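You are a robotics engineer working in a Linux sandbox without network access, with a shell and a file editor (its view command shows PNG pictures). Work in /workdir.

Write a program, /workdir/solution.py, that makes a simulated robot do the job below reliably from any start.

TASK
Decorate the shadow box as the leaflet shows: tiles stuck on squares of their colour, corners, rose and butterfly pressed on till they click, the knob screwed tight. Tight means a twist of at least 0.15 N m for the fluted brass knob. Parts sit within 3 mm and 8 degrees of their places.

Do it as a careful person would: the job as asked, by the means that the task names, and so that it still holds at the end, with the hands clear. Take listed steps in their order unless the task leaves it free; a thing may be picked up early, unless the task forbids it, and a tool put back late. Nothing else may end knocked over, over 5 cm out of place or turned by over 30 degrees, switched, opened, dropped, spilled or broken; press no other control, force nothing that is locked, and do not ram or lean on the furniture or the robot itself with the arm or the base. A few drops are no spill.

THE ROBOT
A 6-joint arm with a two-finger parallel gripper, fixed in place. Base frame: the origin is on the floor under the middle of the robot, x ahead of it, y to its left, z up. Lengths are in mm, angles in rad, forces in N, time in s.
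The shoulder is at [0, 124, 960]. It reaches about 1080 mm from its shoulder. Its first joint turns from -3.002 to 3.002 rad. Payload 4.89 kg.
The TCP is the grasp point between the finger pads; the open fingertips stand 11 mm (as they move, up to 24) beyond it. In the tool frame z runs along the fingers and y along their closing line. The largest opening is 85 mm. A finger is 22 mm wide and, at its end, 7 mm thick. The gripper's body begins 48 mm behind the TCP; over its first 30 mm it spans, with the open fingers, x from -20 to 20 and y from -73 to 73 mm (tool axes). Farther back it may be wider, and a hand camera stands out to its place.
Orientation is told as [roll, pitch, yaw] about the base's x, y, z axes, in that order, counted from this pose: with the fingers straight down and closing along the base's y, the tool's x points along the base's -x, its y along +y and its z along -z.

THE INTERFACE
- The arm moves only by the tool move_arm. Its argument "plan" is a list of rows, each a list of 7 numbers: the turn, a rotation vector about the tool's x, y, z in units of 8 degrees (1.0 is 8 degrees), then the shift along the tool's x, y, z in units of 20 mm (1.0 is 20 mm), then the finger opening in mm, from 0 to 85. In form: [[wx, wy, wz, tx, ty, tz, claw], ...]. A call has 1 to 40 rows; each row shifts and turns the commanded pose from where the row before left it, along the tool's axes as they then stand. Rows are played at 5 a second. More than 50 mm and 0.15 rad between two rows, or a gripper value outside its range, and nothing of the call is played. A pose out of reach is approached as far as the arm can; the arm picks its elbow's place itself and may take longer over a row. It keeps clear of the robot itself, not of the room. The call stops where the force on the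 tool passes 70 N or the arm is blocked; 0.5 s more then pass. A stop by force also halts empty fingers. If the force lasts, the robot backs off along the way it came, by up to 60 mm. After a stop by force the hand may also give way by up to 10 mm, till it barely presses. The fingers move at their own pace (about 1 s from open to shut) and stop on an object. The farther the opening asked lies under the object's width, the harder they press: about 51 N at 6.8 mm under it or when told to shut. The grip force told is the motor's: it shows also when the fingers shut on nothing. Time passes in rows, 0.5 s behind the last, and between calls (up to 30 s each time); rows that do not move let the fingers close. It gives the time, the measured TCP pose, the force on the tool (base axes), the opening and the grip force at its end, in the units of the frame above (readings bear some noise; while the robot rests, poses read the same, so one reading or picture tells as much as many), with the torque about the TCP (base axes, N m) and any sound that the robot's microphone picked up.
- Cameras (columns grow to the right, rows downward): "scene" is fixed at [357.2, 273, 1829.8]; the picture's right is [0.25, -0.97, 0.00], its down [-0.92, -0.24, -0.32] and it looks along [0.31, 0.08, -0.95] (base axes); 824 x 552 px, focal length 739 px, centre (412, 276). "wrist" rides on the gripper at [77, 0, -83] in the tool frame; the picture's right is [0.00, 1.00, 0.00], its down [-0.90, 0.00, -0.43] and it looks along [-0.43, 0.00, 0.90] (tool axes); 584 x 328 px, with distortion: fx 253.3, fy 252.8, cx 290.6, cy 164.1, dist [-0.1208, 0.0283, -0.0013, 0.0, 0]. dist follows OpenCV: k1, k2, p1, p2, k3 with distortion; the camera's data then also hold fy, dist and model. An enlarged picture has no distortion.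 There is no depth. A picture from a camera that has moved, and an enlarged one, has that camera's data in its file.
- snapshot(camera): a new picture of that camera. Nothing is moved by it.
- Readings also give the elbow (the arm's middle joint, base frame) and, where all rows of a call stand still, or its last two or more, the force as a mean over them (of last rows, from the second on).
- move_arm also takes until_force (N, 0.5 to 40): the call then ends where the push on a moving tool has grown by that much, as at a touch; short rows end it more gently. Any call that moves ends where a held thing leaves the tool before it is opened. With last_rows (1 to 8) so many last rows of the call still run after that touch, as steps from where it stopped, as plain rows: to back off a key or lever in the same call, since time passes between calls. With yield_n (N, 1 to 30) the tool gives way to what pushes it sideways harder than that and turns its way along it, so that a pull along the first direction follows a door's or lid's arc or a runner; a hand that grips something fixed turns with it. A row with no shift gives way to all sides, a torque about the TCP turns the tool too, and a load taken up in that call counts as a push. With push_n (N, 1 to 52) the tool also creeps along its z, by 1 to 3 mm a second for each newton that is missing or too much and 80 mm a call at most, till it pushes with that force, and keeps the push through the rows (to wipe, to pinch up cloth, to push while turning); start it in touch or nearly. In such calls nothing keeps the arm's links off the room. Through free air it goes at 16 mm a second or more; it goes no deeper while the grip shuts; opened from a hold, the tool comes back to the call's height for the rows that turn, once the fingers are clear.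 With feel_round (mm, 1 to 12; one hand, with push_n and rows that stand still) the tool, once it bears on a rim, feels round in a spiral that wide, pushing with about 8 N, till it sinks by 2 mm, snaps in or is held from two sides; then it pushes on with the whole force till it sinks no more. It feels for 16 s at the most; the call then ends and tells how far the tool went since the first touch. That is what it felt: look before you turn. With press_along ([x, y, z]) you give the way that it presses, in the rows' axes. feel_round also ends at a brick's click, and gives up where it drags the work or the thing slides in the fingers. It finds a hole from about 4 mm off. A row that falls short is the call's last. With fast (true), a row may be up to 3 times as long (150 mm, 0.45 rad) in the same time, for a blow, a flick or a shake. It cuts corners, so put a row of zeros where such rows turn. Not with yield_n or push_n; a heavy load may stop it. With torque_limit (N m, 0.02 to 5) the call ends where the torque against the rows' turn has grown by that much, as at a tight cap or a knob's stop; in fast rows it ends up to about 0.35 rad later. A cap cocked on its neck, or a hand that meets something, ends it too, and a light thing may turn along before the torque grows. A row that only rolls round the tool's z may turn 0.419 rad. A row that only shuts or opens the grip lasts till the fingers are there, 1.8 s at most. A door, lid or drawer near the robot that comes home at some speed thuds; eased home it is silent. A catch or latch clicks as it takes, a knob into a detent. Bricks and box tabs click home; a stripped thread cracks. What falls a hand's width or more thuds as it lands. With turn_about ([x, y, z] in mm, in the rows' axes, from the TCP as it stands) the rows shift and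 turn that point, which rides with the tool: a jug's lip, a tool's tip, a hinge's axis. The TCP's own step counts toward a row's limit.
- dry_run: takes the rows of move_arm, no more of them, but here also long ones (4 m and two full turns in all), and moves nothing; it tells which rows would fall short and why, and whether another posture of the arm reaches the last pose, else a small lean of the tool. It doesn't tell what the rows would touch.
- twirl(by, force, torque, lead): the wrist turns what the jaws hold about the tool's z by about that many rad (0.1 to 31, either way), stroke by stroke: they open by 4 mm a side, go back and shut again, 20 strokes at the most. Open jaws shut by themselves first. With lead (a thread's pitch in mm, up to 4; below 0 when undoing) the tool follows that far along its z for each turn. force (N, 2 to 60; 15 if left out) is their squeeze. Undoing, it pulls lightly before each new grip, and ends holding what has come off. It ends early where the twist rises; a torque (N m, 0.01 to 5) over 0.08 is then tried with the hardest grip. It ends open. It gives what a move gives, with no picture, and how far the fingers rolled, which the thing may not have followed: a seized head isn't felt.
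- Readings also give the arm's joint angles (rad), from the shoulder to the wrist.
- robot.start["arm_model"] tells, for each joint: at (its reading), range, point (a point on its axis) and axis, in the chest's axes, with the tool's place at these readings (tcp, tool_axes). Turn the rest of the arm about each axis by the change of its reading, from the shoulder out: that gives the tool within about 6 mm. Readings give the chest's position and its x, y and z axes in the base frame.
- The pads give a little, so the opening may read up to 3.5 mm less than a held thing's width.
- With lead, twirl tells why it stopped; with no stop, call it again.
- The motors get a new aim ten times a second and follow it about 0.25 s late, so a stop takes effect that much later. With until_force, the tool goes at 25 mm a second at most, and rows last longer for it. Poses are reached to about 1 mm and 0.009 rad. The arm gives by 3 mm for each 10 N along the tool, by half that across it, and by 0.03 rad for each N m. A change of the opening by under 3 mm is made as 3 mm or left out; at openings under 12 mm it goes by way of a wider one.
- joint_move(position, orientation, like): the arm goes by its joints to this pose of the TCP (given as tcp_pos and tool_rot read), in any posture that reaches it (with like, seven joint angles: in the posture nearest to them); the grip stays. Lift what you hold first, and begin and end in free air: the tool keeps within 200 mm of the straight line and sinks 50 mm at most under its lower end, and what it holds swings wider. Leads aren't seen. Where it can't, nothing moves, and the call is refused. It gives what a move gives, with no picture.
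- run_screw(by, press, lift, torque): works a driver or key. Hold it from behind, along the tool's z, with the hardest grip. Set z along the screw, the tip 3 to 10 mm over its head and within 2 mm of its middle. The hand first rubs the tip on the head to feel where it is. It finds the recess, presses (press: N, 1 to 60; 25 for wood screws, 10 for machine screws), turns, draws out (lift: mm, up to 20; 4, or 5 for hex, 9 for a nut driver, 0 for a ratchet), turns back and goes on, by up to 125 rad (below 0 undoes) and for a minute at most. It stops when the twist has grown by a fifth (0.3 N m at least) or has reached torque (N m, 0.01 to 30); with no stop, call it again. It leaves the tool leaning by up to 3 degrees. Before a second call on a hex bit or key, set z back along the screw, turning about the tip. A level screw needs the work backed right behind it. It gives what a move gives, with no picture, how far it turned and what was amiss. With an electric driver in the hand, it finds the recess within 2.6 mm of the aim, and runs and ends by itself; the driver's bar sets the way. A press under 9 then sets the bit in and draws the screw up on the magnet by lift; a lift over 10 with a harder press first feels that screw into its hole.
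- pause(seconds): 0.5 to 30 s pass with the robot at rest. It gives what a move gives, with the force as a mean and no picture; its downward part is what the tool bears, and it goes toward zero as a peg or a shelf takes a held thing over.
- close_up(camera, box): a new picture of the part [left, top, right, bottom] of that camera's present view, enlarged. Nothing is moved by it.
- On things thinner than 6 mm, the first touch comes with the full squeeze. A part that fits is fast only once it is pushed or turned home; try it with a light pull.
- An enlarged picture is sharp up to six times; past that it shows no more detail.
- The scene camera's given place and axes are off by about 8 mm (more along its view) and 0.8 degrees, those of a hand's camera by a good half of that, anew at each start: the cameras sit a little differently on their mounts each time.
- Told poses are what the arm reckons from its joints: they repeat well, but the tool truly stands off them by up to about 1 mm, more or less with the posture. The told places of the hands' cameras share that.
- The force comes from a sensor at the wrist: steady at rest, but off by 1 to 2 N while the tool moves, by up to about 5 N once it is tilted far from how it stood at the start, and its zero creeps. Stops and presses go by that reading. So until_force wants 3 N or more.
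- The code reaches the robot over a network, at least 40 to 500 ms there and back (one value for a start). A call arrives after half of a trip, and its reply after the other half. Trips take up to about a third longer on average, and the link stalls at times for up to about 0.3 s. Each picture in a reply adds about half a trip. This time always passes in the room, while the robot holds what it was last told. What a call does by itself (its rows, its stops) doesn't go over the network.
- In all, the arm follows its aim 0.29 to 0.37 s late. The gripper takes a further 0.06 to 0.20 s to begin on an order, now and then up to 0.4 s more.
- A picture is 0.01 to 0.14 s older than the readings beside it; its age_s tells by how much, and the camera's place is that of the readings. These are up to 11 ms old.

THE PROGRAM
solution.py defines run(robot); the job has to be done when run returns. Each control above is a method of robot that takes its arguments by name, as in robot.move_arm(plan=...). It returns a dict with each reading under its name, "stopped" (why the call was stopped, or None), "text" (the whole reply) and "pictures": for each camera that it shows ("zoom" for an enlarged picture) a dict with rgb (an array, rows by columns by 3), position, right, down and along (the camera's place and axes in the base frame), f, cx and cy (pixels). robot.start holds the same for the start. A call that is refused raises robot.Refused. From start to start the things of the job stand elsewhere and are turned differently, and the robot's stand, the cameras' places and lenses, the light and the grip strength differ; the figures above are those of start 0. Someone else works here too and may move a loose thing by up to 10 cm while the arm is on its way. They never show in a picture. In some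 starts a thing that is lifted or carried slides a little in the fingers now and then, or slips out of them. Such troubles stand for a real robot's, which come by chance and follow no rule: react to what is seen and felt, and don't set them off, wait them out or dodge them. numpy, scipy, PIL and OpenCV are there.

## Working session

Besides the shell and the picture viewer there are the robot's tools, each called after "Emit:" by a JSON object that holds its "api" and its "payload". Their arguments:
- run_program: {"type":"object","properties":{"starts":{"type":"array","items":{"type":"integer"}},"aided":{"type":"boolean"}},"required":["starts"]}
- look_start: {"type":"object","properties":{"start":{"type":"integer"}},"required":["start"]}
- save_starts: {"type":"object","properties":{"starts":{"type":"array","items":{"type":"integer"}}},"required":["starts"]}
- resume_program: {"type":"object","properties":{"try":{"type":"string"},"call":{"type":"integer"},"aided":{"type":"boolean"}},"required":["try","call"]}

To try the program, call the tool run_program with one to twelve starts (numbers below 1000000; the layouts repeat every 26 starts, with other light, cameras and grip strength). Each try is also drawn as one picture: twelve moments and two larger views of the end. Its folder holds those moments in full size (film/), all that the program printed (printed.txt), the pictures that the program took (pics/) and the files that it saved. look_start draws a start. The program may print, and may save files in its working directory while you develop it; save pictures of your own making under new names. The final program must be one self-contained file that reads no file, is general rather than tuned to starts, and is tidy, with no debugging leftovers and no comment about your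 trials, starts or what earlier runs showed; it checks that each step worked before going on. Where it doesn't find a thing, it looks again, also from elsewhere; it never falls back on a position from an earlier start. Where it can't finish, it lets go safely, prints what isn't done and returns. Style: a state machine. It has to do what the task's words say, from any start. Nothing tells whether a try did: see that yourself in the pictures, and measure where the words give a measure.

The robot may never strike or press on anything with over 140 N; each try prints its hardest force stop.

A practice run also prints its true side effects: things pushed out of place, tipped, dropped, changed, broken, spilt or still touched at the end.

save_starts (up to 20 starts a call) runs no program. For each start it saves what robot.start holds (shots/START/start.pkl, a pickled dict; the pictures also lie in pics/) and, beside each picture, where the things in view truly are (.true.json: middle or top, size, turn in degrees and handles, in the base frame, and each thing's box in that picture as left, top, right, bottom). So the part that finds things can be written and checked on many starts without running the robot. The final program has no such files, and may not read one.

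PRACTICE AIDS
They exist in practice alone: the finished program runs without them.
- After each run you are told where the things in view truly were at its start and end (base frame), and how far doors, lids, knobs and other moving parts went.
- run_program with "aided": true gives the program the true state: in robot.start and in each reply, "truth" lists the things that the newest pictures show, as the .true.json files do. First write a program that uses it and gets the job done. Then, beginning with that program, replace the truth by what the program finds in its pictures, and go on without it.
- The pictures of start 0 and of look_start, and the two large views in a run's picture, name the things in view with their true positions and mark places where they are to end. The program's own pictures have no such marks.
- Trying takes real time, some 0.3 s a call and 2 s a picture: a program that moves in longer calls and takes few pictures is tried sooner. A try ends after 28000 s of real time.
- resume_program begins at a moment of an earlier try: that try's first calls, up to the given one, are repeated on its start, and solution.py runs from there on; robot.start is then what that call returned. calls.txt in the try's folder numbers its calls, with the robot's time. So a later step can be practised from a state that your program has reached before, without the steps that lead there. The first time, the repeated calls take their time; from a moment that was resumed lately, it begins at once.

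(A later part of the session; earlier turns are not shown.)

```bash
cd /workdir; cat src/90_job.py dev/hook.py
```

```text
# ---------------------------------------------------------------- the job

PATIENCE = 20
ORNAMENT_SIDE = ((-70, 330), (130, 330))
TILE_SIDE = ((130, -300), (-70, -300))
ELSEWHERE = ((-60, 0), (-40, 450), (240, -340), (240, 330))


class State(Enum):
    FIND_BOX = auto()
    SURVEY = auto()
    CHOOSE = auto()
    SEARCH = auto()
    PICK = auto()
    LAY_DOWN = auto()
    AIM = auto()
    FASTEN = auto()
    PRESS = auto()
    CHECK = auto()
    RECOVER = auto()
    LEAVE = auto()
    DONE = auto()


class Job:
    """The state machine: each state is a method that gives the next state."""

    def __init__(self, robot):
        self.robot = robot
        self.arm = Arm(robot)
        self.bench = Bench(np.eye(4), np.eye(4))
        self.planner = Planner(self.arm, self.bench)
        self.eyes = Eyes(robot, self.arm, self.bench, self.planner)
        self.hand = Hand(robot, self.arm, self.planner)
        self.part = self.place = self.seat = self.last_grip = None
        self.setbacks = 0
        self.searches = 0
        self.troubles = []

    def run(self):
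        state = State.FIND_BOX
        while state is not State.DONE:
            try:
                state = getattr(self, state.name.lower())()
            except (Setback, self.robot.Refused) as why:
                print(f"{state.name}: {why}")
                self.setbacks += 1
                if state is State.LEAVE:
                    break
                state = State.RECOVER if self.setbacks <= PATIENCE else State.LEAVE
        missing = [place.kind.name for place in self.bench.places if not place.done]
        print(f"Not done: {', '.join(missing) or 'anything'}." if missing or not self.bench.places
              else "The box is decorated.")

    def open_places(self, kind=None):
        """The empty places of the leaflet's present step."""
        places = [place for place in self.bench.places if not place.done]
        return [place for place in places if place.step == places[0].step and kind in (None, place.kind)]

    def trouble_with(self, part):
        """How often an attempt at this part, where it now lies, has failed."""
        return sum(other.kind is part.kind and np.linalg.norm(other.pose[:2, 3] - part.pose[:2, 3]) < 15
                   for other in self.troubles)

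    def find_box(self):
        self.eyes.find_box()
        colours = self.eyes.study_box()
        self.eyes.study_boards()
        self.bench.places = leaflet(colours)
        return State.SURVEY

    def survey(self):
        for x, y in ORNAMENT_SIDE + TILE_SIDE:
            self.eyes.survey(apply(self.bench.desk, (x, y, 0)))
        return State.CHOOSE

    def choose(self):
        self.part = None
        if not self.open_places():
            return State.LEAVE
        parts = [part for part in self.bench.loose if self.open_places(part.kind) and self.trouble_with(part) < 4]
        if not parts:
            return State.SEARCH
        self.part = max(parts, key=lambda part: part.score - 0.3 * self.trouble_with(part))
        return State.PICK

    def search(self):
        sides = TILE_SIDE + ELSEWHERE + ORNAMENT_SIDE
        looks = list(product((0, 1.4, -1.4), sides if self.open_places()[0].kind.tile else sides[::-1]))
        if self.searches == len(looks):
            print(f"No {self.open_places()[0].kind.name} is to be found.")
            return State.LEAVE
        turn, (x, y) = looks[self.searches]
        self.searches += 1
        self.eyes.survey(apply(self.bench.desk, (x, y, 0)), turn, {place.kind for place in self.open_places()})
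        return State.CHOOSE

    def pick(self):
        part, kind = self.part, self.part.kind
        self.arm.claw = 85.0
        self.eyes.locate(part, (0, 1.6, -1.6, 2.8)[self.trouble_with(part)])
        tool, opening, held = self.planner.grasp(part, self.open_places(kind))
        self.hand.reach_for(tool, opening)
        seen, agreement = self.eyes.glance(*kind.face, part.pose, turns=kind.symmetry <= 4)
        if agreement < 0.5 or np.linalg.norm(seen[:3, 3] - part.pose[:3, 3]) > 3:
            raise Setback(f"the {kind.name} is not where it was")
        self.hand.take(kind, seen @ inverse(part.pose) @ tool, held)
        self.bench.loose.remove(part)
        return State.AIM if kind.tile or tilt_of(part.pose) < 0.01 else State.LAY_DOWN

    def lay_down(self):
        self.part.pose = self.hand.lay_down()
        self.part.score = 2.0
        self.bench.loose.append(self.part)
        return State.CHOOSE

    def aim(self):
        hand, kind, fixed = self.hand, self.part.kind, self.bench.fixed()
        options = [(cost, seat, place) for place in self.open_places(kind)
                   for cost, seat in self.planner.seatings(place, hand.held, fixed)]
        if not options or lean_of(hand.held) > STRAIGHT:
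            return State.LAY_DOWN
        _, seat, self.place = min(options, key=lambda option: option[0])
        tool = self.bench.box @ seat @ inverse(hand.held)
        hand.carry(self.planner.above(tool @ frame((0, 32, 0) if kind is TRIM else (-18, 0, 0)), 55))
        box = self.eyes.box_near(self.place)
        if box is None:
            self.eyes.find_box_again(hand.load)
            return State.AIM
        self.bench.box, self.seat = box, box @ seat
        held, agreement = self.eyes.in_hand(kind, hand.held)
        if agreement < 0.5:
            raise Setback(f"the {kind.name} has slid in the fingers")
        hand.held = held
        return State.FASTEN

    def fasten(self):
        hand, kind = self.hand, self.part.kind
        hand.put_on(self.seat, self.place.entry)
        if kind is KNOB:
            hand.screw()
        elif kind in CLICKS:
            hand.press(CLICKING)
            self.arm.bear(TOUCH)
        self.part.pose, self.last_grip = self.seat, self.arm.pose
        if kind is TRIM or kind in CLICKS and hand.clicked:
            hand.let_go()
            return State.CHECK
        hand.let_go(kind.shape.height - kind.floor + 12)
        return State.PRESS

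    def press(self):
        hand, kind = self.hand, self.part.kind
        pushes = CLICKING if kind in CLICKS else STICKING if kind.tile else (TOUCH,)
        excess = hand.press_with_fingertips(self.seat, pushes)
        if kind in CLICKS and not hand.clicked:
            raise Setback(f"the {kind.name} does not click")
        if excess > 2:
            if kind is KNOB:
                hand.unscrew(self.last_grip)
            raise Setback(f"the {kind.name} stands too high")
        return State.CHECK

    def check(self):
        kind, seat = self.part.kind, self.seat
        seen, agreement = self.eyes.glance(kind.shape, kind.colours, seat, turns=kind.symmetry <= 4)
        error = difference(seen, seat)
        off = np.linalg.norm(error[:3]) > (2 if kind.tile else 4) or abs(error[5]) > np.radians(6)
        if off or agreement < 0.2:
            raise Setback(f"the {kind.name} does not sit in its place")
        self.place.done = True
        self.setbacks = self.searches = 0
        return State.CHOOSE

    def recover(self):
        arm, hand, part = self.arm, self.hand, self.part
        if not self.bench.places:
            return State.FIND_BOX
        if hand.holding:
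            hand.lift()
            return State.LAY_DOWN
        if part is not None:
            self.part = None
            self.troubles.append(Part(part.kind, part.pose))
            last_seen = part.pose if hand.held is None else arm.pose @ hand.held
            hand.let_go()
            arm.claw = 85.0
            self.eyes.survey(last_seen[:3, 3], lost=[part.kind])
        return State.CHOOSE

    def leave(self):
        arm, hand = self.arm, self.hand
        if hand.holding:
            try:
                hand.lay_down()
            except Setback:
                arm.feel((self.bench.desk[2, 3] - arm.pose[2, 3]) * UP, TOUCH, step=3.0)
        hand.let_go()
        if self.bench.places:
            over_front = apply(self.bench.desk, (-120, 0, 280))
            arm.move(*self.planner.route(arm.kinematics.pose(over_front, -UP, 0)))
        return State.DONE


def run(robot):
    Job(robot).run()

# ---- development hooks
import pickle,time,traceback
np.set_printoptions(precision=2,suppress=True,linewidth=200)
_L=open('log.txt','w')
def log(*a): print(*a,file=_L,flush=True)
_T={}
class Spy:
    def __init__(s,r): s._r=r; s.start=r.start; s.Refused=r.Refused; s.n=0; s.truth=r.start.get('truth',[]); s.verbose=False
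    def __getattr__(s,name):
        def call(**k):
            t0=time.time(); o=getattr(s._r,name)(**k); s.n+=1; _T[name]=_T.get(name,0)+time.time()-t0
            if o.get('pictures'): s.truth=o.get('truth',[])
            opt={a:b for a,b in k.items() if a not in('plan','camera','box')}
            extra=[l for l in o['text'].split('\n') if l.split(':')[0] not in ('clock','tcp_pos','tool_rot','ft_force','moment','grip_width','gripper_force','joint angles','elbow','chest position','chest axes','mean force','truth',"joints allow a turn about the tool's z of") and 'picture' not in l and l.strip()]
            if name not in('close_up','snapshot') and (set(opt)-{'until_force'} or (o['stopped'] and 'was asked' not in o['text']) or 'heard' in o['text'].lower() or s.verbose):
                log(f'   #{s.n} {name}',opt,'z%.1f'%o['tcp_pos'][2],'F',o.get('mean force',o['ft_force']),'M',o['moment'],'w',o['grip_width'],' | '.join(extra)[:300])
            return o
        return call
_FITS=[]
def _pk(p): return dict(told=p.told,pose=p.pose,f=p.f,centre=p.centre,rgb=cv2.imencode('.png',np.uint8(np.clip(p.rgb,0,255)))[1],hidden=np.packbits(p.hidden))
def _wrap(owner,name,after):
    get=(lambda:owner[name]) if isinstance(owner,dict) else (lambda:getattr(owner,name)); f=get()
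    def g(*a,**k):
        r=f(*a,**k); after(r,*a,**k); return r
    owner.__setitem__(name,g) if isinstance(owner,dict) else setattr(owner,name,g)
_NAMES={id(v):k for k,v in list(globals().items()) if isinstance(v,Shape)}
def _near(p):
    t=min(SPY.truth,key=lambda t:np.linalg.norm(p-t.get('centre',[0,0,0])),default=None)
    return t if t and np.linalg.norm(p-t.get('centre',[0,0,0]))<25 else None
def _vs(shape,pose):
    p=apply(pose,(TILE_SHAPE if shape is TILE_TOP else shape).middle); t=_near(p)
    return ('| truth d %s yaw %.1f tilt %s'%(p-t['centre'],np.degrees(wrap(yaw_of(pose)-np.radians(t['yaw']),np.pi/2 if shape is TILE_TOP else 2*np.pi)),t['tilt']) if t else ''),t
def _fit(r,shape,views,pose,freedom,*a,**k):
    if len(views)==1:
        d=difference(r[0],pose); R=views[0].picture.tool[:3,:3]; s,t=_vs(shape,r[0]) if shape is not PIN else ('',None)
        log(f'   fit[{len(_FITS)}] #{SPY.n}',_NAMES[id(shape)],'agree %.2f'%r[1],'d(tool)',d[:3]@R,np.degrees(d[3:]@R).round(1),s)
        _FITS.append(dict(shape=_NAMES[id(shape)],pics=[_pk(v.picture) for v in views],guess=pose,pose=r[0],agree=r[1],truth=t,freedom=freedom,colours=views[0].colours))
def _rest(r,kind,views,guess,ground):
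    s,t=_vs(kind.shape,r[0]); log(f'   locate[{len(_FITS)}] #{SPY.n}',kind.name,'agree %.2f'%r[1],r[0][:3,3].round(1),'tilt %.1f'%np.degrees(tilt_of(r[0])),s)
    _FITS.append(dict(shape=_NAMES[id(kind.face[0])],kind=kind.name,pics=[_pk(v.picture) for v in views],guess=guess,pose=r[0],agree=r[1],truth=t,colours=kind.face[1]))
_wrap(globals(),'fit',_fit); _wrap(globals(),'resting_pose',_rest)
_wrap(View,'__init__',lambda r,s,p,c:setattr(s,'colours',c))
_wrap(Eyes,'survey',lambda r,s,*a,**k:log(f'   survey #{SPY.n}',' '.join('%s(%.0f,%.0f)%.2f'%(p.kind.name[:4],*apply(inverse(s.bench.desk),p.pose[:3,3])[:2],p.score) for p in s.bench.loose)))
_wrap(globals(),'calibrate',lambda r,v,h:log('   calibrate',len(v),r[0][:3,3],r[1][:3,3],'yaw %.2f rms %.2f'%(np.degrees(yaw_of(r[1])),r[2])))
_wrap(globals(),'find_boards',lambda r,*a,**k:log('   boards %.2f'%r[0],r[1][:3,3],'%.1f'%np.degrees(yaw_of(r[1]))))
_SNAPS={}
def _snap(j):
    b=j.bench; a=j.arm
    _SNAPS[SPY.n]=pickle.dumps(dict(desk=b.desk,box=b.box,colours=[p.kind.colours[0] for p in b.places[:10]],done=[p.done for p in b.places],loose=[(p.kind.name,p.pose,p.score) for p in b.loose],heaps=b.heaps,C=j.eyes.camera.correction,white=j.eyes.camera.white,arm={k:getattr(a,k) for k in('bias','bias_samples','aim','claw')},reply={k:v for k,v in a.reply.items() if k!='pictures'},lens={k:(v if k!='rgb' else v.shape) for k,v in j.eyes.camera.lens.items()}))
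def _restore(robot):
    import glob
    r,n=open('/workdir/dev/resume.txt').read().split(); d=pickle.load(open(glob.glob(f'/workdir/runs/{r}*/data.pkl')[0],'rb')); s=pickle.loads(d['snaps'][int(n)])
    robot.start=dict(d['start'],pictures=dict(wrist=dict(s['lens'],rgb=np.zeros(s['lens']['rgb'])))); robot.n=int(n)
    j=Job(robot); b=j.bench; b.desk,b.box,b.heaps=s['desk'],s['box'],s['heaps']; b.places=leaflet(s['colours'])
    for p,x in zip(b.places,s['done']): p.done=x
    b.loose=[Part([k for k in KINDS if k.name==n][0],p,sc) for n,p,sc in s['loose']]
    j.eyes.camera.correction,j.eyes.camera.white=s['C'],s['white']; j.arm.read(s['reply']); j.arm.__dict__.update(s['arm'])
    j.find_box=lambda:State.CHOOSE
    return j
def _save(job):
    b=job.bench
    pickle.dump(dict(fits=_FITS,desk=b.desk,box=b.box,C=job.eyes.camera.correction,white=job.eyes.camera.white,heaps=b.heaps,snaps=_SNAPS,start={k:v for k,v in job.robot.start.items() if k!='pictures'}),open('data.pkl','wb'))
def _state(name):
    f=getattr(Job,name)
    def g(s):
        if name=='choose': _snap(s)
        if name not in('choose','check'): log(('' if name=='pick' else '  ')+name.upper(),f'#{SPY.n}',s.part.kind.name if s.part and name=='pick' else '')
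        try: return f(s)
        except Exception as e: log('  !!',name,repr(e),'w',s.arm.width); raise
    setattr(Job,name,g)
for _s in State:
    if _s is not State.DONE: _state(_s.name.lower())
_wrap(Planner,'grasp',lambda r,s,p,pl,*a:log('   grasp lean %.0f tooltilt %.0f roll %.1f slack %.0f opening %.0f'%(np.degrees(lean_of(r[2])),180-np.degrees(tilt_of(r[0])),s.kinematics.roll(r[0]),s.kinematics.slack(r[0]),r[1]),r[2][:3,3]))
_wrap(Hand,'take',lambda r,s,*a:log('   took w',s.arm.width,s.held[:3,3]))
_wrap(Hand,'put_on',lambda r,s,seat,e:log('   put_on',(s.arm.pose@s.held-seat)[:3,3],'F',s.arm.force))
_wrap(Hand,'press_with_fingertips',lambda r,s,*a:log('   press_on %.2f'%r))
_wrap(Arm,'bear',lambda r,s,f:f>7 and log('   bear',f,s.force,'z %.1f'%s.pose[2,3]))
def run(robot):
    global SPY
    SPY=robot=Spy(robot); job=_restore(robot) if robot.start['clock']>1 else Job(robot); t0=time.time()
    try: job.run()
    except Exception: log(traceback.format_exc()); print('crash')
    log('real',time.time()-t0,_T,'cpu',time.process_time()); _save(job)
    try: _score(job)
    except Exception: log(traceback.format_exc())
def _truths(job,box,spots):
    ts={}
    for xy in spots:
        job.eyes.camera.look(apply(box,(*xy,0)),60)
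        for t in SPY.truth:
            if 'centre' in t: ts[(t['name'],*t['centre'])]=t
    return list(ts.values())
def _score(job):
    if 'truth' not in job.robot.start: return
    b=job.bench; arm=job.arm; K=arm.kinematics; box=b.box; arm.claw=85
    arm.move(*job.planner.route(job.planner.vantages(box[:3,3],420)[0]))
    ts=_truths(job,box,[(0,0),(-103,-60),(60,-103),(0,110)]); tb=[t for t in ts if 'gessoed' in t['name']][0]
    box=frame((*tb['centre'][:2],tb['foot_top_z'][0]+36),yaw=yaw_of(box) if abs(wrap(yaw_of(box)-np.radians(tb['yaw'])))<0.0095 else np.radians(tb['yaw'])); out=[]; bad=[]
    for p in b.places:
        s=box@p.seat; m=apply(s,p.kind.shape.middle); c=[t for t in ts if p.kind.name.split()[0] in t['name']]
        t=min(c,key=lambda t:np.linalg.norm(m-t['centre']),default=None)
        if not t: bad.append(p.kind.name+' unseen'); continue
        e=np.linalg.norm(m-t['centre']); y=np.degrees(wrap(yaw_of(s)-np.radians(t['yaw']),2*np.pi/p.kind.symmetry))*(p.kind.symmetry<5)
        out.append('%s %.1f/%.0f/%d'%(p.kind.name[:4],e,y,t['tilt']))
        if e>2.2 or abs(y)>5 or t['tilt']>3: bad.append(out[-1])
    log('SCORE',' '.join(out)); print('SCORE',bad or 'ok')
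    if TILT and not bad and int(tb['centre'][0])%2:
        tool=min([box@frame((103,0,5),rotation(UP*(k+.5)*np.pi)@np.diag([-1,1,-1])) for k in range(2)],key=lambda t:abs(K.roll(t)))
        arm.claw=70; job.hand.carry(shifted(tool,60*UP)); arm.move(tool,step=10); arm.grip(30); held=inverse(tool)@box
        up=shifted(box,170*UP-130*b.desk[:3,0]); arm.move(shifted(tool,60*UP),up@inverse(held),step=10)
        arm.play([up@frame(axes=rotation(unit([1,-1,0])*np.radians(a)))@inverse(held) for a in [*range(0,51,3),*[51]*6,*range(51,-1,-3)]])
        arm.move(shifted(tool,60*UP),shifted(tool,15*UP),step=10); arm.feel(-25*UP,8); arm.grip(70); arm.move(shifted(tool,60*UP)); arm.claw=85
        arm.move(*job.planner.route(job.planner.vantages(box[:3,3],420)[0]))
        ts=_truths(job,box,[(-103,-60),(60,-103)]); tb=[t for t in ts if 'gessoed' in t['name']][0]; box=frame((*tb['centre'][:2],tb['foot_top_z'][0]+36),yaw=np.radians(tb['yaw']))
        print('TILT',[round(min(np.linalg.norm(apply(box@p.seat,(0,0,4.5))-t['centre']) for t in ts)) for p in b.places[:10]])
TILT=True
```

```bash
cd /workdir; cat src/40_pictures.py src/50_finding.py src/60_fitting.py src/65_poses.py
```

```text
# ---------------------------------------------------------------- pictures

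class Picture:
    """A picture without distortion, and the pose of the camera that took it."""

    def __init__(self, data, correction=np.eye(4), white=(1, 1, 1)):
        u, _, v = np.linalg.svd(np.column_stack([data["right"], data["down"], data["along"]]))
        self.told = frame(data["position"], u @ v)
        self.pose = self.told @ correction
        self.f = data["f"]
        self.centre = np.array([data["cx"], data["cy"]])
        self.rgb = np.asarray(data["rgb"], np.float32) / np.float32(white)
        self.hidden = np.zeros(self.rgb.shape[:2], np.uint8)

    @property
    def tool(self):
        return self.told @ inverse(MOUNT)

    def project(self, points):
        local = apply(inverse(self.pose), points)
        return self.f * local[..., :2] / np.maximum(local[..., 2:], 1.0) + self.centre

    def rays(self, pixels):
        flat = (np.asarray(pixels, float) - self.centre) / self.f
        return unit(np.concatenate([flat, np.ones_like(flat[..., :1])], -1)) @ self.pose[:3, :3].T

    def at_height(self, pixels, height):
        rays = self.rays(pixels)
        return self.pose[:3, 3] + rays * (height - self.pose[2, 3]) / rays[..., 2:]

    def scale_at(self, point):
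        """Pixels for each millimetre."""
        return self.f / apply(inverse(self.pose), point)[2]

    def shows(self, pixels, margin=0):
        size = np.array(self.rgb.shape[1::-1])
        return np.all((pixels >= margin) & (pixels <= size - 1 - margin), axis=-1)

    def hide(self, points):
        """Marks what lies behind a convex body as not to be relied on."""
        pixels = np.int32(np.clip(self.project(points), -9999, 9999))
        cv2.fillConvexPoly(self.hidden, cv2.convexHull(pixels), 1)

    def clear(self, pixels):
        column, row = np.int32(np.clip(pixels, 0, np.array(self.hidden.shape[::-1]) - 1)).T
        return self.shows(pixels, 4) & (self.hidden[row, column].T == 0)

    def plan_view(self, image, plane, half, cell):
        """An image of this picture laid on a plane (rows along its x); zero where it is hidden."""
        ticks = np.arange(-round(half / cell), round(half / cell) + 1) * cell
        pixels = self.project(apply(plane, grid(ticks, ticks, [0]))).reshape(len(ticks), -1, 2)
        smooth = blur(image, 0.4 * cell * abs(self.scale_at(plane[:3, 3])))
        return sample(smooth, pixels) * self.clear(pixels)


def blur(image, sigma):
    return cv2.GaussianBlur(image, (0, 0), float(np.clip(sigma, 0.3, 30)))


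def sample(image, pixels):
    pixels = np.clip(pixels, -9999, 9999).astype(np.float32)
    return cv2.remap(image, pixels[..., 0], pixels[..., 1], cv2.INTER_LINEAR,
                     borderMode=cv2.BORDER_REPLICATE)


class HandCamera:
    def __init__(self, robot, arm):
        self.robot = robot
        self.arm = arm
        self.lens = robot.start["pictures"]["wrist"]
        self.correction = np.eye(4)
        self.white = np.ones(3)

    def look(self, point, radius):
        """An enlarged picture that holds a ball of this radius round the point."""
        lens = self.lens
        size = np.array(lens["rgb"].shape[1::-1], float)
        local = apply(inverse(self.arm.pose @ MOUNT @ self.correction), point)
        flat = local[:2] / local[2]
        r2 = flat @ flat
        middle = [lens["cx"], lens["cy"]] + lens["f"] * flat * (
            1 + lens["dist"][0] * r2 + lens["dist"][1] * r2 * r2)
        half = size / size[1] * np.clip(lens["f"] * radius / local[2], size[1] / 12, size[1] / 2)
        middle = np.clip(middle, half, size - half)
        box = np.clip(np.r_[middle - half, middle + half], 0, np.r_[size, size])
        reply = self.robot.close_up(camera="wrist", box=box.tolist())
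        picture = Picture(reply["pictures"]["zoom"], self.correction, self.white)
        self.arm.agree_with(picture.tool)
        inner, tip = self.arm.width / 2 - 0.7, tip_length(self.arm.width) + 1
        pad = grid([-12, 12], [inner, inner + 10], [tip, tip - 40])
        back = grid([-12, 12], [inner + 16], [tip - 20])
        link = grid([-18, 18], [inner + 5, inner + 30], [tip - 36, -50])
        for body, side in product((np.vstack([pad, back]), link), (-1, 1)):
            picture.hide(apply(picture.tool, body * [1, side, 1]))
        return picture


# ---------------------------------------------------------------- finding things

def ramp(value, zero, one):
    return np.clip((value - zero) / (one - zero), 0, 1)


def chroma(rgb, sigma=0.8):
    """How much redder and how much bluer than green each pixel is, as logarithms."""
    logs = np.log(blur(rgb, sigma) + 3)
    return logs[..., 0] - logs[..., 1], logs[..., 2] - logs[..., 1]


def tile_score(picture, tint, top_only):
    """A tile's colour without thin printed lines, or else without its darker sides, which mirror the ground."""
    if not top_only:
        return cv2.morphologyEx(tint, cv2.MORPH_OPEN, cv2.getStructuringElement(cv2.MORPH_ELLIPSE, (15, 15)))
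    light = blur(picture.rgb.max(2), 0.8)
    typical = np.average(light, weights=tint ** 4 * light ** 2 + 1e-6)
    return tint * np.minimum(light / typical, 1.05) ** 2


def colour_score(picture, colour):
    """For each pixel, how much it looks like this material."""
    red, blue = chroma(picture.rgb)
    if colour.startswith("teal"):
        tint = ramp(-red, 0.12, 0.26) * ramp(blue - 0.3 * red, -0.05, 0.03)
        return tile_score(picture, tint, colour.endswith("top"))
    if colour.startswith("pink"):
        tint = ramp(red, 0.06, 0.16) * ramp(blue + 0.45 * red, -0.04, 0.06) * ramp(red - blue, -0.05, 0.05)
        return tile_score(picture, tint, colour.endswith("top"))
    if colour == "purple":
        return ramp(blue - np.maximum(red, 0), 0.08, 0.26)
    if colour == "copper":
        return ramp(red + 0.5 * blue, 0.14, 0.26) * ramp(-blue, 0.05, 0.2)
    if colour == "brass":
        return ramp(-blue - 1.9 * red, 0.0, 0.2) * ramp(-blue, 0.28, 0.48) * ramp(red, -0.02, 0.06)
    if colour == "pewter":
        return ramp(abs(red + blue - 0.06), 0.12, 0.05) * ramp(abs(red - blue), 0.4, 0.15)
    if colour == "wood":
        return ramp(red, 0.06, 0.18) * ramp(-blue, 0.08, 0.22)
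    if colour == "white":
        return ramp(picture.rgb[..., 2] / np.percentile(picture.rgb[..., 2], 99), 0.6, 0.85)
    return {"light": 1, "dark": -1}[colour] * np.log(blur(picture.rgb.mean(2), 0.8) + 10)


def match(plan, plane, cell, outlines, rim, yaws, count=1, apart=20.0):
    """Places where a plan view is high inside the outlines and low just round them, best first."""
    reach = int((max(np.linalg.norm(o, axis=1).max() for o in outlines) + rim) / cell) + 2
    best = np.full(plan.shape, -np.inf, np.float32)
    best_yaw = np.zeros(plan.shape, np.float32)
    for yaw in yaws:
        inside = np.zeros((2 * reach + 1,) * 2, np.uint8)
        polygons = [(o @ rotation(UP * yaw)[:2, :2].T / cell + reach)[:, ::-1] for o in outlines]
        cv2.fillPoly(inside, [np.int32(np.round(o * 16)) for o in polygons], 1, shift=4)
        around = (inside == 0) & (ndimage.distance_transform_edt(inside == 0) <= rim / cell)
        kernel = np.float32(inside / inside.sum() - around / around.sum())
        value = cv2.filter2D(np.float32(plan), -1, kernel, borderType=cv2.BORDER_CONSTANT)
        best_yaw[value > best] = yaw
        best = np.maximum(best, value)
    found = []
    for _ in range(count):
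        row, column = np.unravel_index(np.argmax(best), best.shape)
        place = np.r_[(np.array([row, column]) - plan.shape[0] // 2) * cell, 0]
        found.append((float(best[row, column]), plane @ frame(place, yaw=best_yaw[row, column])))
        cv2.circle(best, (int(column), int(row)), int(apart / cell), -1.0, -1)
    return found


def find_frame(picture, plane, half, yaws):
    """The box's white square frame, near a plane at the height of its top."""
    plan = picture.plan_view(colour_score(picture, "white"), plane, half, 4.0)
    return match(plan, plane, 4.0, [rectangle(BOX_HALF), rectangle(BOX_OPENING)], 14, yaws)[0]


def find_boards(picture, plane, half, cell, yaws, sides=(-1, 1)):
    """The boards on the wooden top; plane lies midway between them, its x away from the robot."""
    plan = picture.plan_view(-colour_score(picture, "wood"), plane, half, cell)
    outlines = [rectangle(*BOARD_HALF) + (0, side * BOARD_APART) for side in sides]
    return match(plan, plane, cell, outlines, 10, yaws)[0]


def find_dots(picture, centre):
    """The dots in the box's printed squares: their numbers, pixels and colours."""
    cell, half = 0.5, 260
    plane = frame(centre)
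    red = picture.plan_view(chroma(picture.rgb)[0], plane, half, cell)
    light = picture.plan_view(picture.rgb[..., :2].mean(2), plane, half, cell)
    blob = np.log((blur(light, 5 / cell) + 5) / (blur(light, 2 / cell) + 5))
    peaks = np.argwhere((blob == cv2.dilate(blob, np.ones((25, 25)))) & (blob > 0.1) & (abs(red) > 0.2))
    peaks = peaks[np.all((peaks > 20) & (peaks < len(light) - 20), axis=1)]
    peaks = peaks[np.argsort(-(blob * abs(red))[tuple(peaks.T)])[:60]]
    spots, pattern = peaks @ [cell, 1j * cell], SQUARES @ [1, 1j]
    best = (0, [], [])
    for i, j in np.argwhere(abs(abs(spots[:, None] - spots) / 60 - 1) < 0.25):
        for first in (0, 2, 5, 7):
            similarity = (spots[j] - spots[i]) / (pattern[first + 2] - pattern[first])
            misses = abs((spots[i] + (pattern - pattern[first]) * similarity)[:, None] - spots)
            hits = np.flatnonzero(misses.min(1) < 3.5)
            best = max(best, (len(hits) - misses.min(1)[hits].mean() / 4, hits, misses.argmin(1)[hits]),
                       key=lambda option: option[0])
    if len(best[1]) < 8:
        return []
    dots = []
    offsets = grid(np.arange(-9, 9.1, 0.3), np.arange(-9, 9.1, 0.3), [0])
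    radius = np.linalg.norm(offsets, axis=1)
    for number, peak in zip(best[1], peaks[best[2]]):
        point = centre + np.r_[peak * cell - half, 0]
        for _ in range(3):
            patch = sample(picture.rgb, picture.project(point + offsets)[None])[0, :, :2].mean(1)
            paper, ink = np.median(patch[(radius > 6.5) & (radius < 9)]), np.median(patch[radius < 2])
            weight = ramp((paper - patch) / max(paper - ink, 1), 0.2, 0.8) * (radius < 6.5) + 1e-9
            point = point + weight @ offsets / weight.sum()
        if patch[(radius > 6.5) & (radius < 8)].min() > (paper + ink) / 2:
            dots.append((number, picture.project(point), "pink" if red[tuple(peak)] > 0 else "teal"))
    return dots


def calibrate(views, height):
    """The hand camera's true seat and the box's pose, from pictures of the dots."""
    squares = np.c_[SQUARES, np.zeros(len(SQUARES))]
    seen = [(picture, squares[[d[0] for d in dots]], np.array([d[1] for d in dots]))
            for picture, dots in views]
    picture, model, pixels = seen[0]
    spots, pattern = picture.at_height(pixels, height)[:, :2] @ [1, 1j], model[:, :2] @ [1, 1j]
    similarity, middle = np.linalg.lstsq(np.c_[pattern, np.ones(len(model))], spots, rcond=None)[0]

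    def misses(x):
        box = frame(x[6:9], yaw=x[9])
        parts = [x[:3] / 6 * 0.3, x[3:6] / 0.01 * 0.3]
        for picture, model, pixels in seen:
            picture.pose = picture.told @ nudged(np.eye(4), x[:6])
            parts.append((picture.project(apply(box, model)) - pixels).ravel())
        return np.concatenate(parts)

    guess = np.r_[np.zeros(6), middle.real, middle.imag, height, np.angle(similarity)]
    x = least_squares(misses, guess, x_scale="jac").x
    return nudged(np.eye(4), x[:6]), frame(x[6:9], yaw=x[9]), float(np.sqrt(np.mean(misses(x)[6:] ** 2)))


# ---------------------------------------------------------------- measuring poses

def silhouette(shape, project, size):
    """The mask of a shape whose points the given function takes to pixels."""
    mask = np.zeros(size, np.uint8)
    for solid in shape.solids:
        rings = np.int32(np.clip(project(solid), -9999, 9999) * 16)
        for ring in rings:
            cv2.fillPoly(mask, [ring], 1, shift=4)
        beside = np.roll(rings, 1, axis=1)
        for wall in np.stack([rings[:-1], rings[1:], beside[1:], beside[:-1]], 2).reshape(-1, 4, 2):
            cv2.fillConvexPoly(mask, wall, 1, shift=4)
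    return mask


class View:
    """A picture made ready for fitting an outline; the second colour serves where the first shows no edge."""

    def __init__(self, picture, colours):
        self.picture = picture
        self.scores = [np.float32(colour_score(picture, colour)) for colour in colours]
        self.sharp = blur(picture.rgb, 0.7)

    def mask(self, shape, pose):
        return silhouette(shape, lambda points: self.picture.project(apply(pose, points)), self.sharp.shape[:2])

    def outline(self, shape, pose):
        """Points of the shape that lie on its outline, with the outward direction in the picture."""
        mask = self.mask(shape, pose)
        contours = cv2.findContours(mask, cv2.RETR_LIST, cv2.CHAIN_APPROX_NONE)[0]
        rim = np.vstack(contours or [np.zeros((0, 1, 2), int)])[::3, 0]
        rim = rim[self.picture.clear(rim)]
        slope = np.gradient(blur(np.float32(mask), 2))
        normals = -unit(np.stack([s[rim[:, 1], rim[:, 0]] for s in slope[::-1]], 1))
        pixels = self.picture.project(apply(pose, shape.points))
        near = cKDTree(pixels).query(rim + normals, k=3)[1]
        outermost = np.einsum("nkd,nd->nk", pixels[near], normals).argmax(1)
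        return shape.points[near[np.arange(len(rim)), outermost]], normals

    def edges(self, shape, pose, width):
        """Where the picture has the shape's edges: points, normals, pixels and weights."""
        picture = self.picture
        scale = picture.scale_at(apply(pose, shape.middle))
        points, normals = self.outline(shape, pose)
        outer = len(points)
        fine = width < 0.7
        for ring, tangents in shape.marks if fine else ():
            way = unit(picture.project(apply(pose, ring + tangents)) - picture.project(apply(pose, ring)))
            points, normals = np.vstack([points, ring]), np.vstack([normals, way[:, ::-1] * [1, -1]])
        pixels = picture.project(apply(pose, points))
        if not outer:
            return points, normals, pixels, np.zeros(len(points))
        spread = max(width * scale, 1.2)
        steps = np.linspace(-3, 3, 37) * spread
        lines = pixels[:, None] + normals[:, None] * steps[:, None]
        steps = (steps[1:] + steps[:-1]) / 2
        window = np.exp(-0.5 * (steps / spread) ** 2)
        fall, weights = 0, np.zeros(len(points))
        for score in self.scores:
            profiles = sample(blur(score, max(0.3 * spread, 1.0)), lines)
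            fall = fall + np.maximum(-np.diff(profiles, axis=1), 0) * (1 - weights[:, None])
            weights = ramp(fall @ window, 0.03, 0.3)
        if fine:
            contrast = np.linalg.norm(np.diff(sample(self.sharp, lines), axis=1), axis=2)
            fall[outer:], weights[outer:] = 1, ramp(contrast[outer:] @ window, 8, 40)
            fall = fall * contrast
        strength = fall ** 2 * window + 1e-12
        offsets = strength @ steps / strength.sum(1)
        return points, normals / scale, pixels + normals * offsets[:, None], weights * picture.clear(pixels)

    def agreement(self, shape, pose):
        """The share of the shape's visible outline that the picture bears out."""
        points, normals, pixels, weights = self.edges(shape, pose, 0.65)
        expected = self.picture.project(apply(pose, points))
        misses = abs(np.sum((pixels - expected) * normals, axis=1))
        return float(weights @ ramp(misses, 1.1, 0.5) / max(self.picture.clear(expected).sum(), 15))


def fit(shape, views, pose, freedom, reach=3.0, expected=None):
    """The pose that lays the shape's outline on the pictures, and how well it then agrees.

    Each row of freedom is a step (shift and turn, in base axes) by which the pose may well be off;
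    reach is how far from the first guess edges are looked for.
    """
    expected = pose if expected is None else expected
    amounts = np.linalg.lstsq(freedom.T, difference(pose, expected), rcond=None)[0]
    for width in np.r_[np.geomspace(max(reach, 0.8), 0.8, int(2 + 2 * reach)), 0.6, 0.45, 0.35, 0.3]:
        pose = nudged(expected, amounts @ freedom)
        normal, right = np.eye(len(amounts)), -amounts
        for view in views:
            points, normals, pixels, weights = view.edges(shape, pose, width)
            seen = [np.sum((view.picture.project(apply(nudged(pose, step), points)) - pixels) * normals, 1)
                    for step in np.vstack([np.zeros(6), freedom * 1e-3])]
            slopes = (np.array(seen[1:]) - seen[0]) * 1e3
            weights = weights / (1 + (2 * seen[0] / width) ** 2) / (2 * width) ** 2
            normal = normal + (slopes * weights) @ slopes.T
            right = right - (slopes * weights) @ seen[0]
        amounts = amounts + np.linalg.solve(normal, right)
    pose = nudged(expected, amounts @ freedom)
    return pose, min(view.agreement(shape, pose) for view in views)


def sliding(pose, shift, turn):
    """The freedom to slide in a pose's own xy plane and to turn about its z."""
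    x, y, z = pose[:3, :3].T
    return np.array([np.r_[x * shift, 0, 0, 0], np.r_[y * shift, 0, 0, 0], np.r_[0, 0, 0, z * turn]])


def search(picture, kind, ground, half, cell, count, colour=0):
    """Likely poses, with their scores, of parts that lie level about a point on the ground."""
    face, colours = kind.face
    ring = face.widest
    plane = frame(ground + ring[0, 2] * UP)
    plan = picture.plan_view(colour_score(picture, colours[colour]), plane, half, cell)
    yaws = np.arange(0, 2 * np.pi / kind.symmetry, 4 / kind.shape.radius)
    found = match(plan, plane, cell, [ring[:, :2]], 5, yaws, count, apart=1.3 * kind.shape.radius)
    return [(score, shifted(pose, -ring[0, 2] * UP)) for score, pose in found]


def crossing(eyes, points):
    """The point nearest to all the lines from each eye through its point."""
    across = [np.eye(3) - np.outer(ray, ray) for ray in unit(np.array(points) - eyes)]
    return np.linalg.solve(sum(across), sum(a @ eye for a, eye in zip(across, eyes)))


def keyhole_forward(views, pose):
    """The trim's outline is the same from both ends: this turns its x toward the keyhole."""
    def hollowness(picture, x):
        inner, outer = (sample(picture.rgb[..., 0] - picture.rgb[..., 2], picture.project(
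            apply(pose, raised(circle(radius) + (x, 0), TRIM_SHAPE.height)))[None]) for radius in (1.8, 5.2))
        return 1 - np.median(inner) / max(np.median(outer), 1)

    vote = sum(hollowness(view.picture, 38) - hollowness(view.picture, -38) for view in views)
    return pose if vote > 0 else pose @ frame(yaw=np.pi)


def resting_pose(kind, views, guess, ground):
    """How a part lies, from two views of it: level on the ground if that fits, else propped up or fallen."""
    face = kind.face[0]
    spot = (0, 0, face.widest[0, 2])
    hits = []
    for view in views:
        found = search(view.picture, kind, guess[:3, 3], kind.shape.radius + 35, kind.shape.radius / 30, 3)
        hits.append(max(found, key=lambda hit: hit[0] - np.linalg.norm(hit[1][:3, 3] - guess[:3, 3]) / 80))
    middle = crossing([view.picture.pose[:3, 3] for view in views], [apply(pose, spot) for _, pose in hits])
    axes = max(hits, key=lambda hit: hit[0])[1][:3, :3]
    pose = frame(middle - spot, axes)
    pose, agreement = fit(face, views, pose, np.diag([8, 8, 6, 0, 0, 0.3])[[0, 1, 2, 5]])
    beneath = ground.height(apply(pose, np.vstack([kind.shape.solids[0][0] * share for share in (0.2, 0.7, 1.15)])))
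    borne = abs(beneath - pose[2, 3]) < 2.5
    options = [(agreement + (0.25 if borne.all() else 0.08 if borne.any() else -0.05), pose, agreement)]
    if options[0][0] > 1:
        return pose, agreement
    tilts = [tilt * axes @ heading(way) for tilt in (0.3, 0.6) for way in np.arange(4) * np.pi / 2]
    if kind is KNOB:
        spot = (0, 0, 18)
        tilts += [np.pi / 2 * heading(way) for way in np.arange(12) * np.pi / 6]
    looks = [(face, views)]
    if kind.tile:
        looks.append((kind.shape, [View(view.picture, kind.colours[:1]) for view in views]))
    for shape, views in looks:
        for tilt in tilts:
            pose = frame(middle, rotation(tilt) @ axes) @ frame(np.negative(spot if shape is face else shape.middle))
            pose, agreement = fit(shape, views, pose, np.diag([8, 8, 6, 0.3, 0.3, 0.3]))
            options.append((agreement, pose, agreement))
        if max(option[0] for option in options) > 0.85:
            break
    return max(options, key=lambda option: option[0])[1:]
```

```bash
cd /workdir; cut -c1-230 runs/024_start130/log.txt | head -90
```

```text
  FIND_BOX #0 
   boards 0.53 [707.86 360.47 738.  ] 2.2
   calibrate 4 [-1.49 -4.25 -6.92] [672.24 340.1  765.74] yaw -92.08 rms 0.10
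   boards 0.72 [688.64 630.93 737.74] -0.3
   boards 0.76 [688.8   70.54 737.74] -0.3
  SURVEY #17 
   survey #19 butt(39,318)0.84 corn(49,432)0.79 rose(45,252)0.75 corn(-133,393)0.72 corn(-72,318)0.68 knob(-38,454)0.67 corn(-82,210)0.67 keyh(121,486)0.61 knob(101,445)0.49
   survey #21 butt(38,317)0.87 keyh(106,281)0.87 rose(43,252)0.85 corn(51,431)0.81 corn(-133,393)0.72 corn(-72,318)0.68 knob(-38,454)0.67 corn(-82,210)0.67 keyh(121,486)0.61 corn(362,316)0.51 knob(101,445)0.49
   survey #23 pink(99,-238)0.88 pink(90,-195)0.88 butt(38,317)0.87 keyh(106,281)0.87 rose(43,252)0.85 corn(51,431)0.81 teal(102,-283)0.75 corn(-133,393)0.72 corn(-72,318)0.68 knob(-38,454)0.67 corn(-82,210)0.67 pink(79,-394)0.64 k
   survey #25 pink(-75,-340)0.89 butt(38,317)0.87 keyh(106,281)0.87 pink(92,-194)0.87 rose(43,252)0.85 teal(-77,-283)0.85 pink(101,-239)0.84 corn(51,431)0.81 teal(102,-283)0.75 corn(-133,393)0.72 teal(-14,-269)0.71 teal(-10,-182)0
PICK #25 pink tile
   locate[0] #29 pink tile agree 0.92 [613.7  11.1 738.9] tilt 0.0 | truth d [-0.31  1.11  0.41] yaw -89.8 tilt 0
   grasp lean 0 tooltilt 0 roll -0.3 slack 377 opening 31 [ 0.   0.  25.6]
   fit[1] #31 TILE_TOP agree 0.96 d(tool) [ 0.43 -0.24 -0.  ] [ 0.  -0.   0.2] | truth d [-0.71  0.83  0.41] yaw -0.1 tilt 0
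   took w 22.1 [ 0.54  0.   25.31]
  AIM #36 
   fit[2] #38 BOX_TOP agree 0.78 d(tool) [0.33 0.59 0.  ] [ 0. -0.  0.] | truth d [-1.06  1.69  7.69] yaw -0.1 tilt 0
   fit[3] #39 TILE_SHAPE agree 0.88 d(tool) [ 1.63  0.   -0.01] [-0.  0.  0.] | truth d [-2.46  1.22  2.58] yaw -89.9 tilt 0
  FASTEN #39 
   put_on [-0.33  0.17  3.29] F [-2.21 -1.92  4.82]
  PRESS #49 
   bear 15.0 [-3.27 -1.13 14.55] z 798.4
   press_on -0.10
   fit[4] #58 TILE_SHAPE agree 0.86 d(tool) [-2.14  0.81 -0.  ] [ 0.   0.  -0.1] | truth d [-0.03  1.25 -0.76] yaw -90.0 tilt 0
  !! check Setback('the pink tile does not sit in its place') w 70.0
  RECOVER #58 
   survey #62 butt(38,317)0.87 teal(-8,-183)0.87 keyh(106,281)0.87 pink(92,-194)0.87 rose(43,252)0.85 pink(101,-239)0.84 teal(-12,-270)0.83 corn(51,431)0.81 teal(-77,-285)0.79 teal(-153,-290)0.75 teal(102,-283)0.75 corn(-133,393)0
PICK #62 teal tile
   locate[5] #66 teal tile agree 0.98 [678.3 168.  738.5] tilt 3.0 | truth d [-0.58  1.24 -0.04] yaw -0.2 tilt 2
   grasp lean 0 tooltilt 3 roll 0.3 slack 280 opening 31 [ 0.   0.  25.6]
   fit[6] #68 TILE_TOP agree 0.99 d(tool) [ 0.37 -0.04  0.  ] [ 0.   0.  -0.4] | truth d [-0.95  1.3  -0.03] yaw 0.2 tilt 2
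   took w 22.1 [-0.02  0.   25.65]
  AIM #73 
   fit[7] #75 BOX_TOP agree 0.78 d(tool) [ 0.41 -0.36 -0.  ] [-0. -0.  0.] | truth d [-0.48  1.35  7.69] yaw -0.1 tilt 0
   fit[8] #76 TILE_SHAPE agree 1.00 d(tool) [-0.19  0.   -0.  ] [ 0. -0.  0.] | truth d [-0.6   0.84  0.16] yaw -0.0 tilt 1
  FASTEN #76 
   put_on [0.01 0.61 1.7 ] F [0.62 2.25 6.61]
  PRESS #89 
   bear 15.0 [-3.13 -1.62 14.42] z 798.7
   press_on 0.14
   fit[9] #98 TILE_SHAPE agree 1.00 d(tool) [-0.7   0.75  0.  ] [ 0.   0.  -0.1] | truth d [0.21 0.87 0.24] yaw 0.0 tilt 0
PICK #98 pink tile
   locate[10] #102 pink tile agree 0.91 [778.8 155.2 738.4] tilt 0.0 | truth d [-0.22  1.25 -0.07] yaw -89.9 tilt 0
   grasp lean 0 tooltilt 0 roll -0.3 slack 192 opening 31 [ 0.   0.  25.6]
   fit[11] #104 TILE_TOP agree 1.00 d(tool) [0.38 0.05 0.  ] [ 0.   0.  -0.1] | truth d [-0.59  1.16 -0.07] yaw 0.3 tilt 0
   took w 22.1 [ 0.15  0.   26.15]
  AIM #109 
   fit[12] #111 BOX_TOP agree 0.92 d(tool) [-0.47 -0.64  0.  ] [-0.  -0.  -0.1] | truth d [-0.04  0.69  7.69] yaw -0.0 tilt 0
   fit[13] #112 TILE_SHAPE agree 1.00 d(tool) [ 0.04 -0.    0.  ] [ 0. -0. -0.] | truth d [0.13 0.02 0.2 ] yaw -90.0 tilt 0
  FASTEN #112 
   put_on [0.15 0.12 0.05] F [-1.24 -0.54  6.22]
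  PRESS #120 
   bear 15.0 [-1.21 -0.35 14.37] z 798.3
   press_on -0.20
   fit[14] #131 TILE_SHAPE agree 0.55 d(tool) [-0.05 -0.35 -0.  ] [ 0.   0.  -2.9] | truth d [-0.37  0.21 -0.76] yaw -87.2 tilt 0
PICK #131 pink tile
   locate[15] #135 pink tile agree 0.97 [787.5 111.5 739. ] tilt 0.0 | truth d [-0.5   1.49  0.52] yaw 0.2 tilt 0
   grasp lean 0 tooltilt 0 roll -0.7 slack 192 opening 31 [ 0.   0.  25.6]
   fit[16] #137 TILE_TOP agree 1.00 d(tool) [ 0.29 -0.02  0.  ] [-0.  0.  0.] | truth d [-0.72  1.3   0.52] yaw 0.1 tilt 0
   took w 22.1 [ 0.4   0.   25.83]
  AIM #143 
   fit[17] #145 BOX_TOP agree 0.77 d(tool) [0.03 0.6  0.  ] [-0.  -0.   0.1] | truth d [-0.05  1.29  7.69] yaw -0.1 tilt 0
   fit[18] #146 TILE_SHAPE agree 0.85 d(tool) [ 2.1   0.   -0.01] [-0.  0. -0.] | truth d [-2.67  0.94  3.67] yaw -0.0 tilt 0
  FASTEN #146 
   put_on [-0.18 -0.21  3.29] F [-0.93 -0.25  4.62]
  PRESS #156 
   bear 15.0 [-1.49 -0.24 13.21] z 798.5
   press_on -0.08
   fit[19] #165 TILE_SHAPE agree 0.67 d(tool) [-2.35  0.27 -0.02] [ 0.   0.  -0.1] | truth d [-0.42  1.22 -0.76] yaw 0.0 tilt 0
  !! check Setback('the pink tile does not sit in its place') w 70.0
  RECOVER #165 
   survey #169 pink(-120,-69)1.10 butt(38,317)0.87 keyh(106,281)0.87 teal(-12,-270)0.83 corn(51,431)0.81 teal(-153,-290)0.75 teal(102,-283)0.75 rose(45,254)0.74 corn(-133,393)0.72 corn(-72,318)0.68 knob(-38,454)0.67 corn(-83,212)0
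PICK #169 teal tile
   locate[20] #173 teal tile agree 0.84 [673.4  82.6 738.4] tilt 0.0 | truth d [-0.64  1.6  -0.15] yaw 0.1 tilt 0
   grasp lean 0 tooltilt 0 roll 0.5 slack 311 opening 31 [ 0.   0.  25.6]
   fit[21] #175 TILE_TOP agree 0.76 d(tool) [-0.39 -0.31 -0.  ] [-0.   0.  -0.1] | truth d [-0.49  1.13 -0.15] yaw 0.2 tilt 0
   took w 22.1 [ 0.09  0.   25.62]
  AIM #180 
   fit[22] #182 BOX_TOP agree 0.90 d(tool) [-0.15 -0.53 -0.  ] [-0.  0. -0.] | truth d [0.08 0.75 7.69] yaw -0.1 tilt 0
   fit[23] #183 TILE_SHAPE agree 1.00 d(tool) [-0.33 -0.   -0.  ] [0. 0. 0.] | truth d [ 0.34  0.62 -0.69] yaw -0.2 tilt 0
  FASTEN #183 
   put_on [ 0.05  0.01 -0.11] F [1.31 1.33 5.54]
  PRESS #191 
   bear 15.0 [-3.37 -1.62 14.03] z 798.5
   press_on 0.00
   fit[24] #201 TILE_SHAPE agree 0.74 d(tool) [0.07 0.43 0.  ] [ 0.   0.  -0.2] | truth d [-0.25  0.93 -0.76] yaw 0.1 tilt 0
PICK #201 pink tile
   locate[25] #205 pink tile agree 0.95 [568.6 281.3 766.2] tilt 0.0 | truth d [-0.41  1.35  0.66] yaw -89.8 tilt 0
   grasp lean 0 tooltilt 0 roll -1.3 slack 346 opening 31 [ 0.   0.  25.6]
   fit[26] #207 TILE_TOP agree 1.00 d(tool) [0.28 0.32 0.  ] [-0.  -0.   0.1] | truth d [-0.75  1.08  0.66] yaw 0.0 tilt 0
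```

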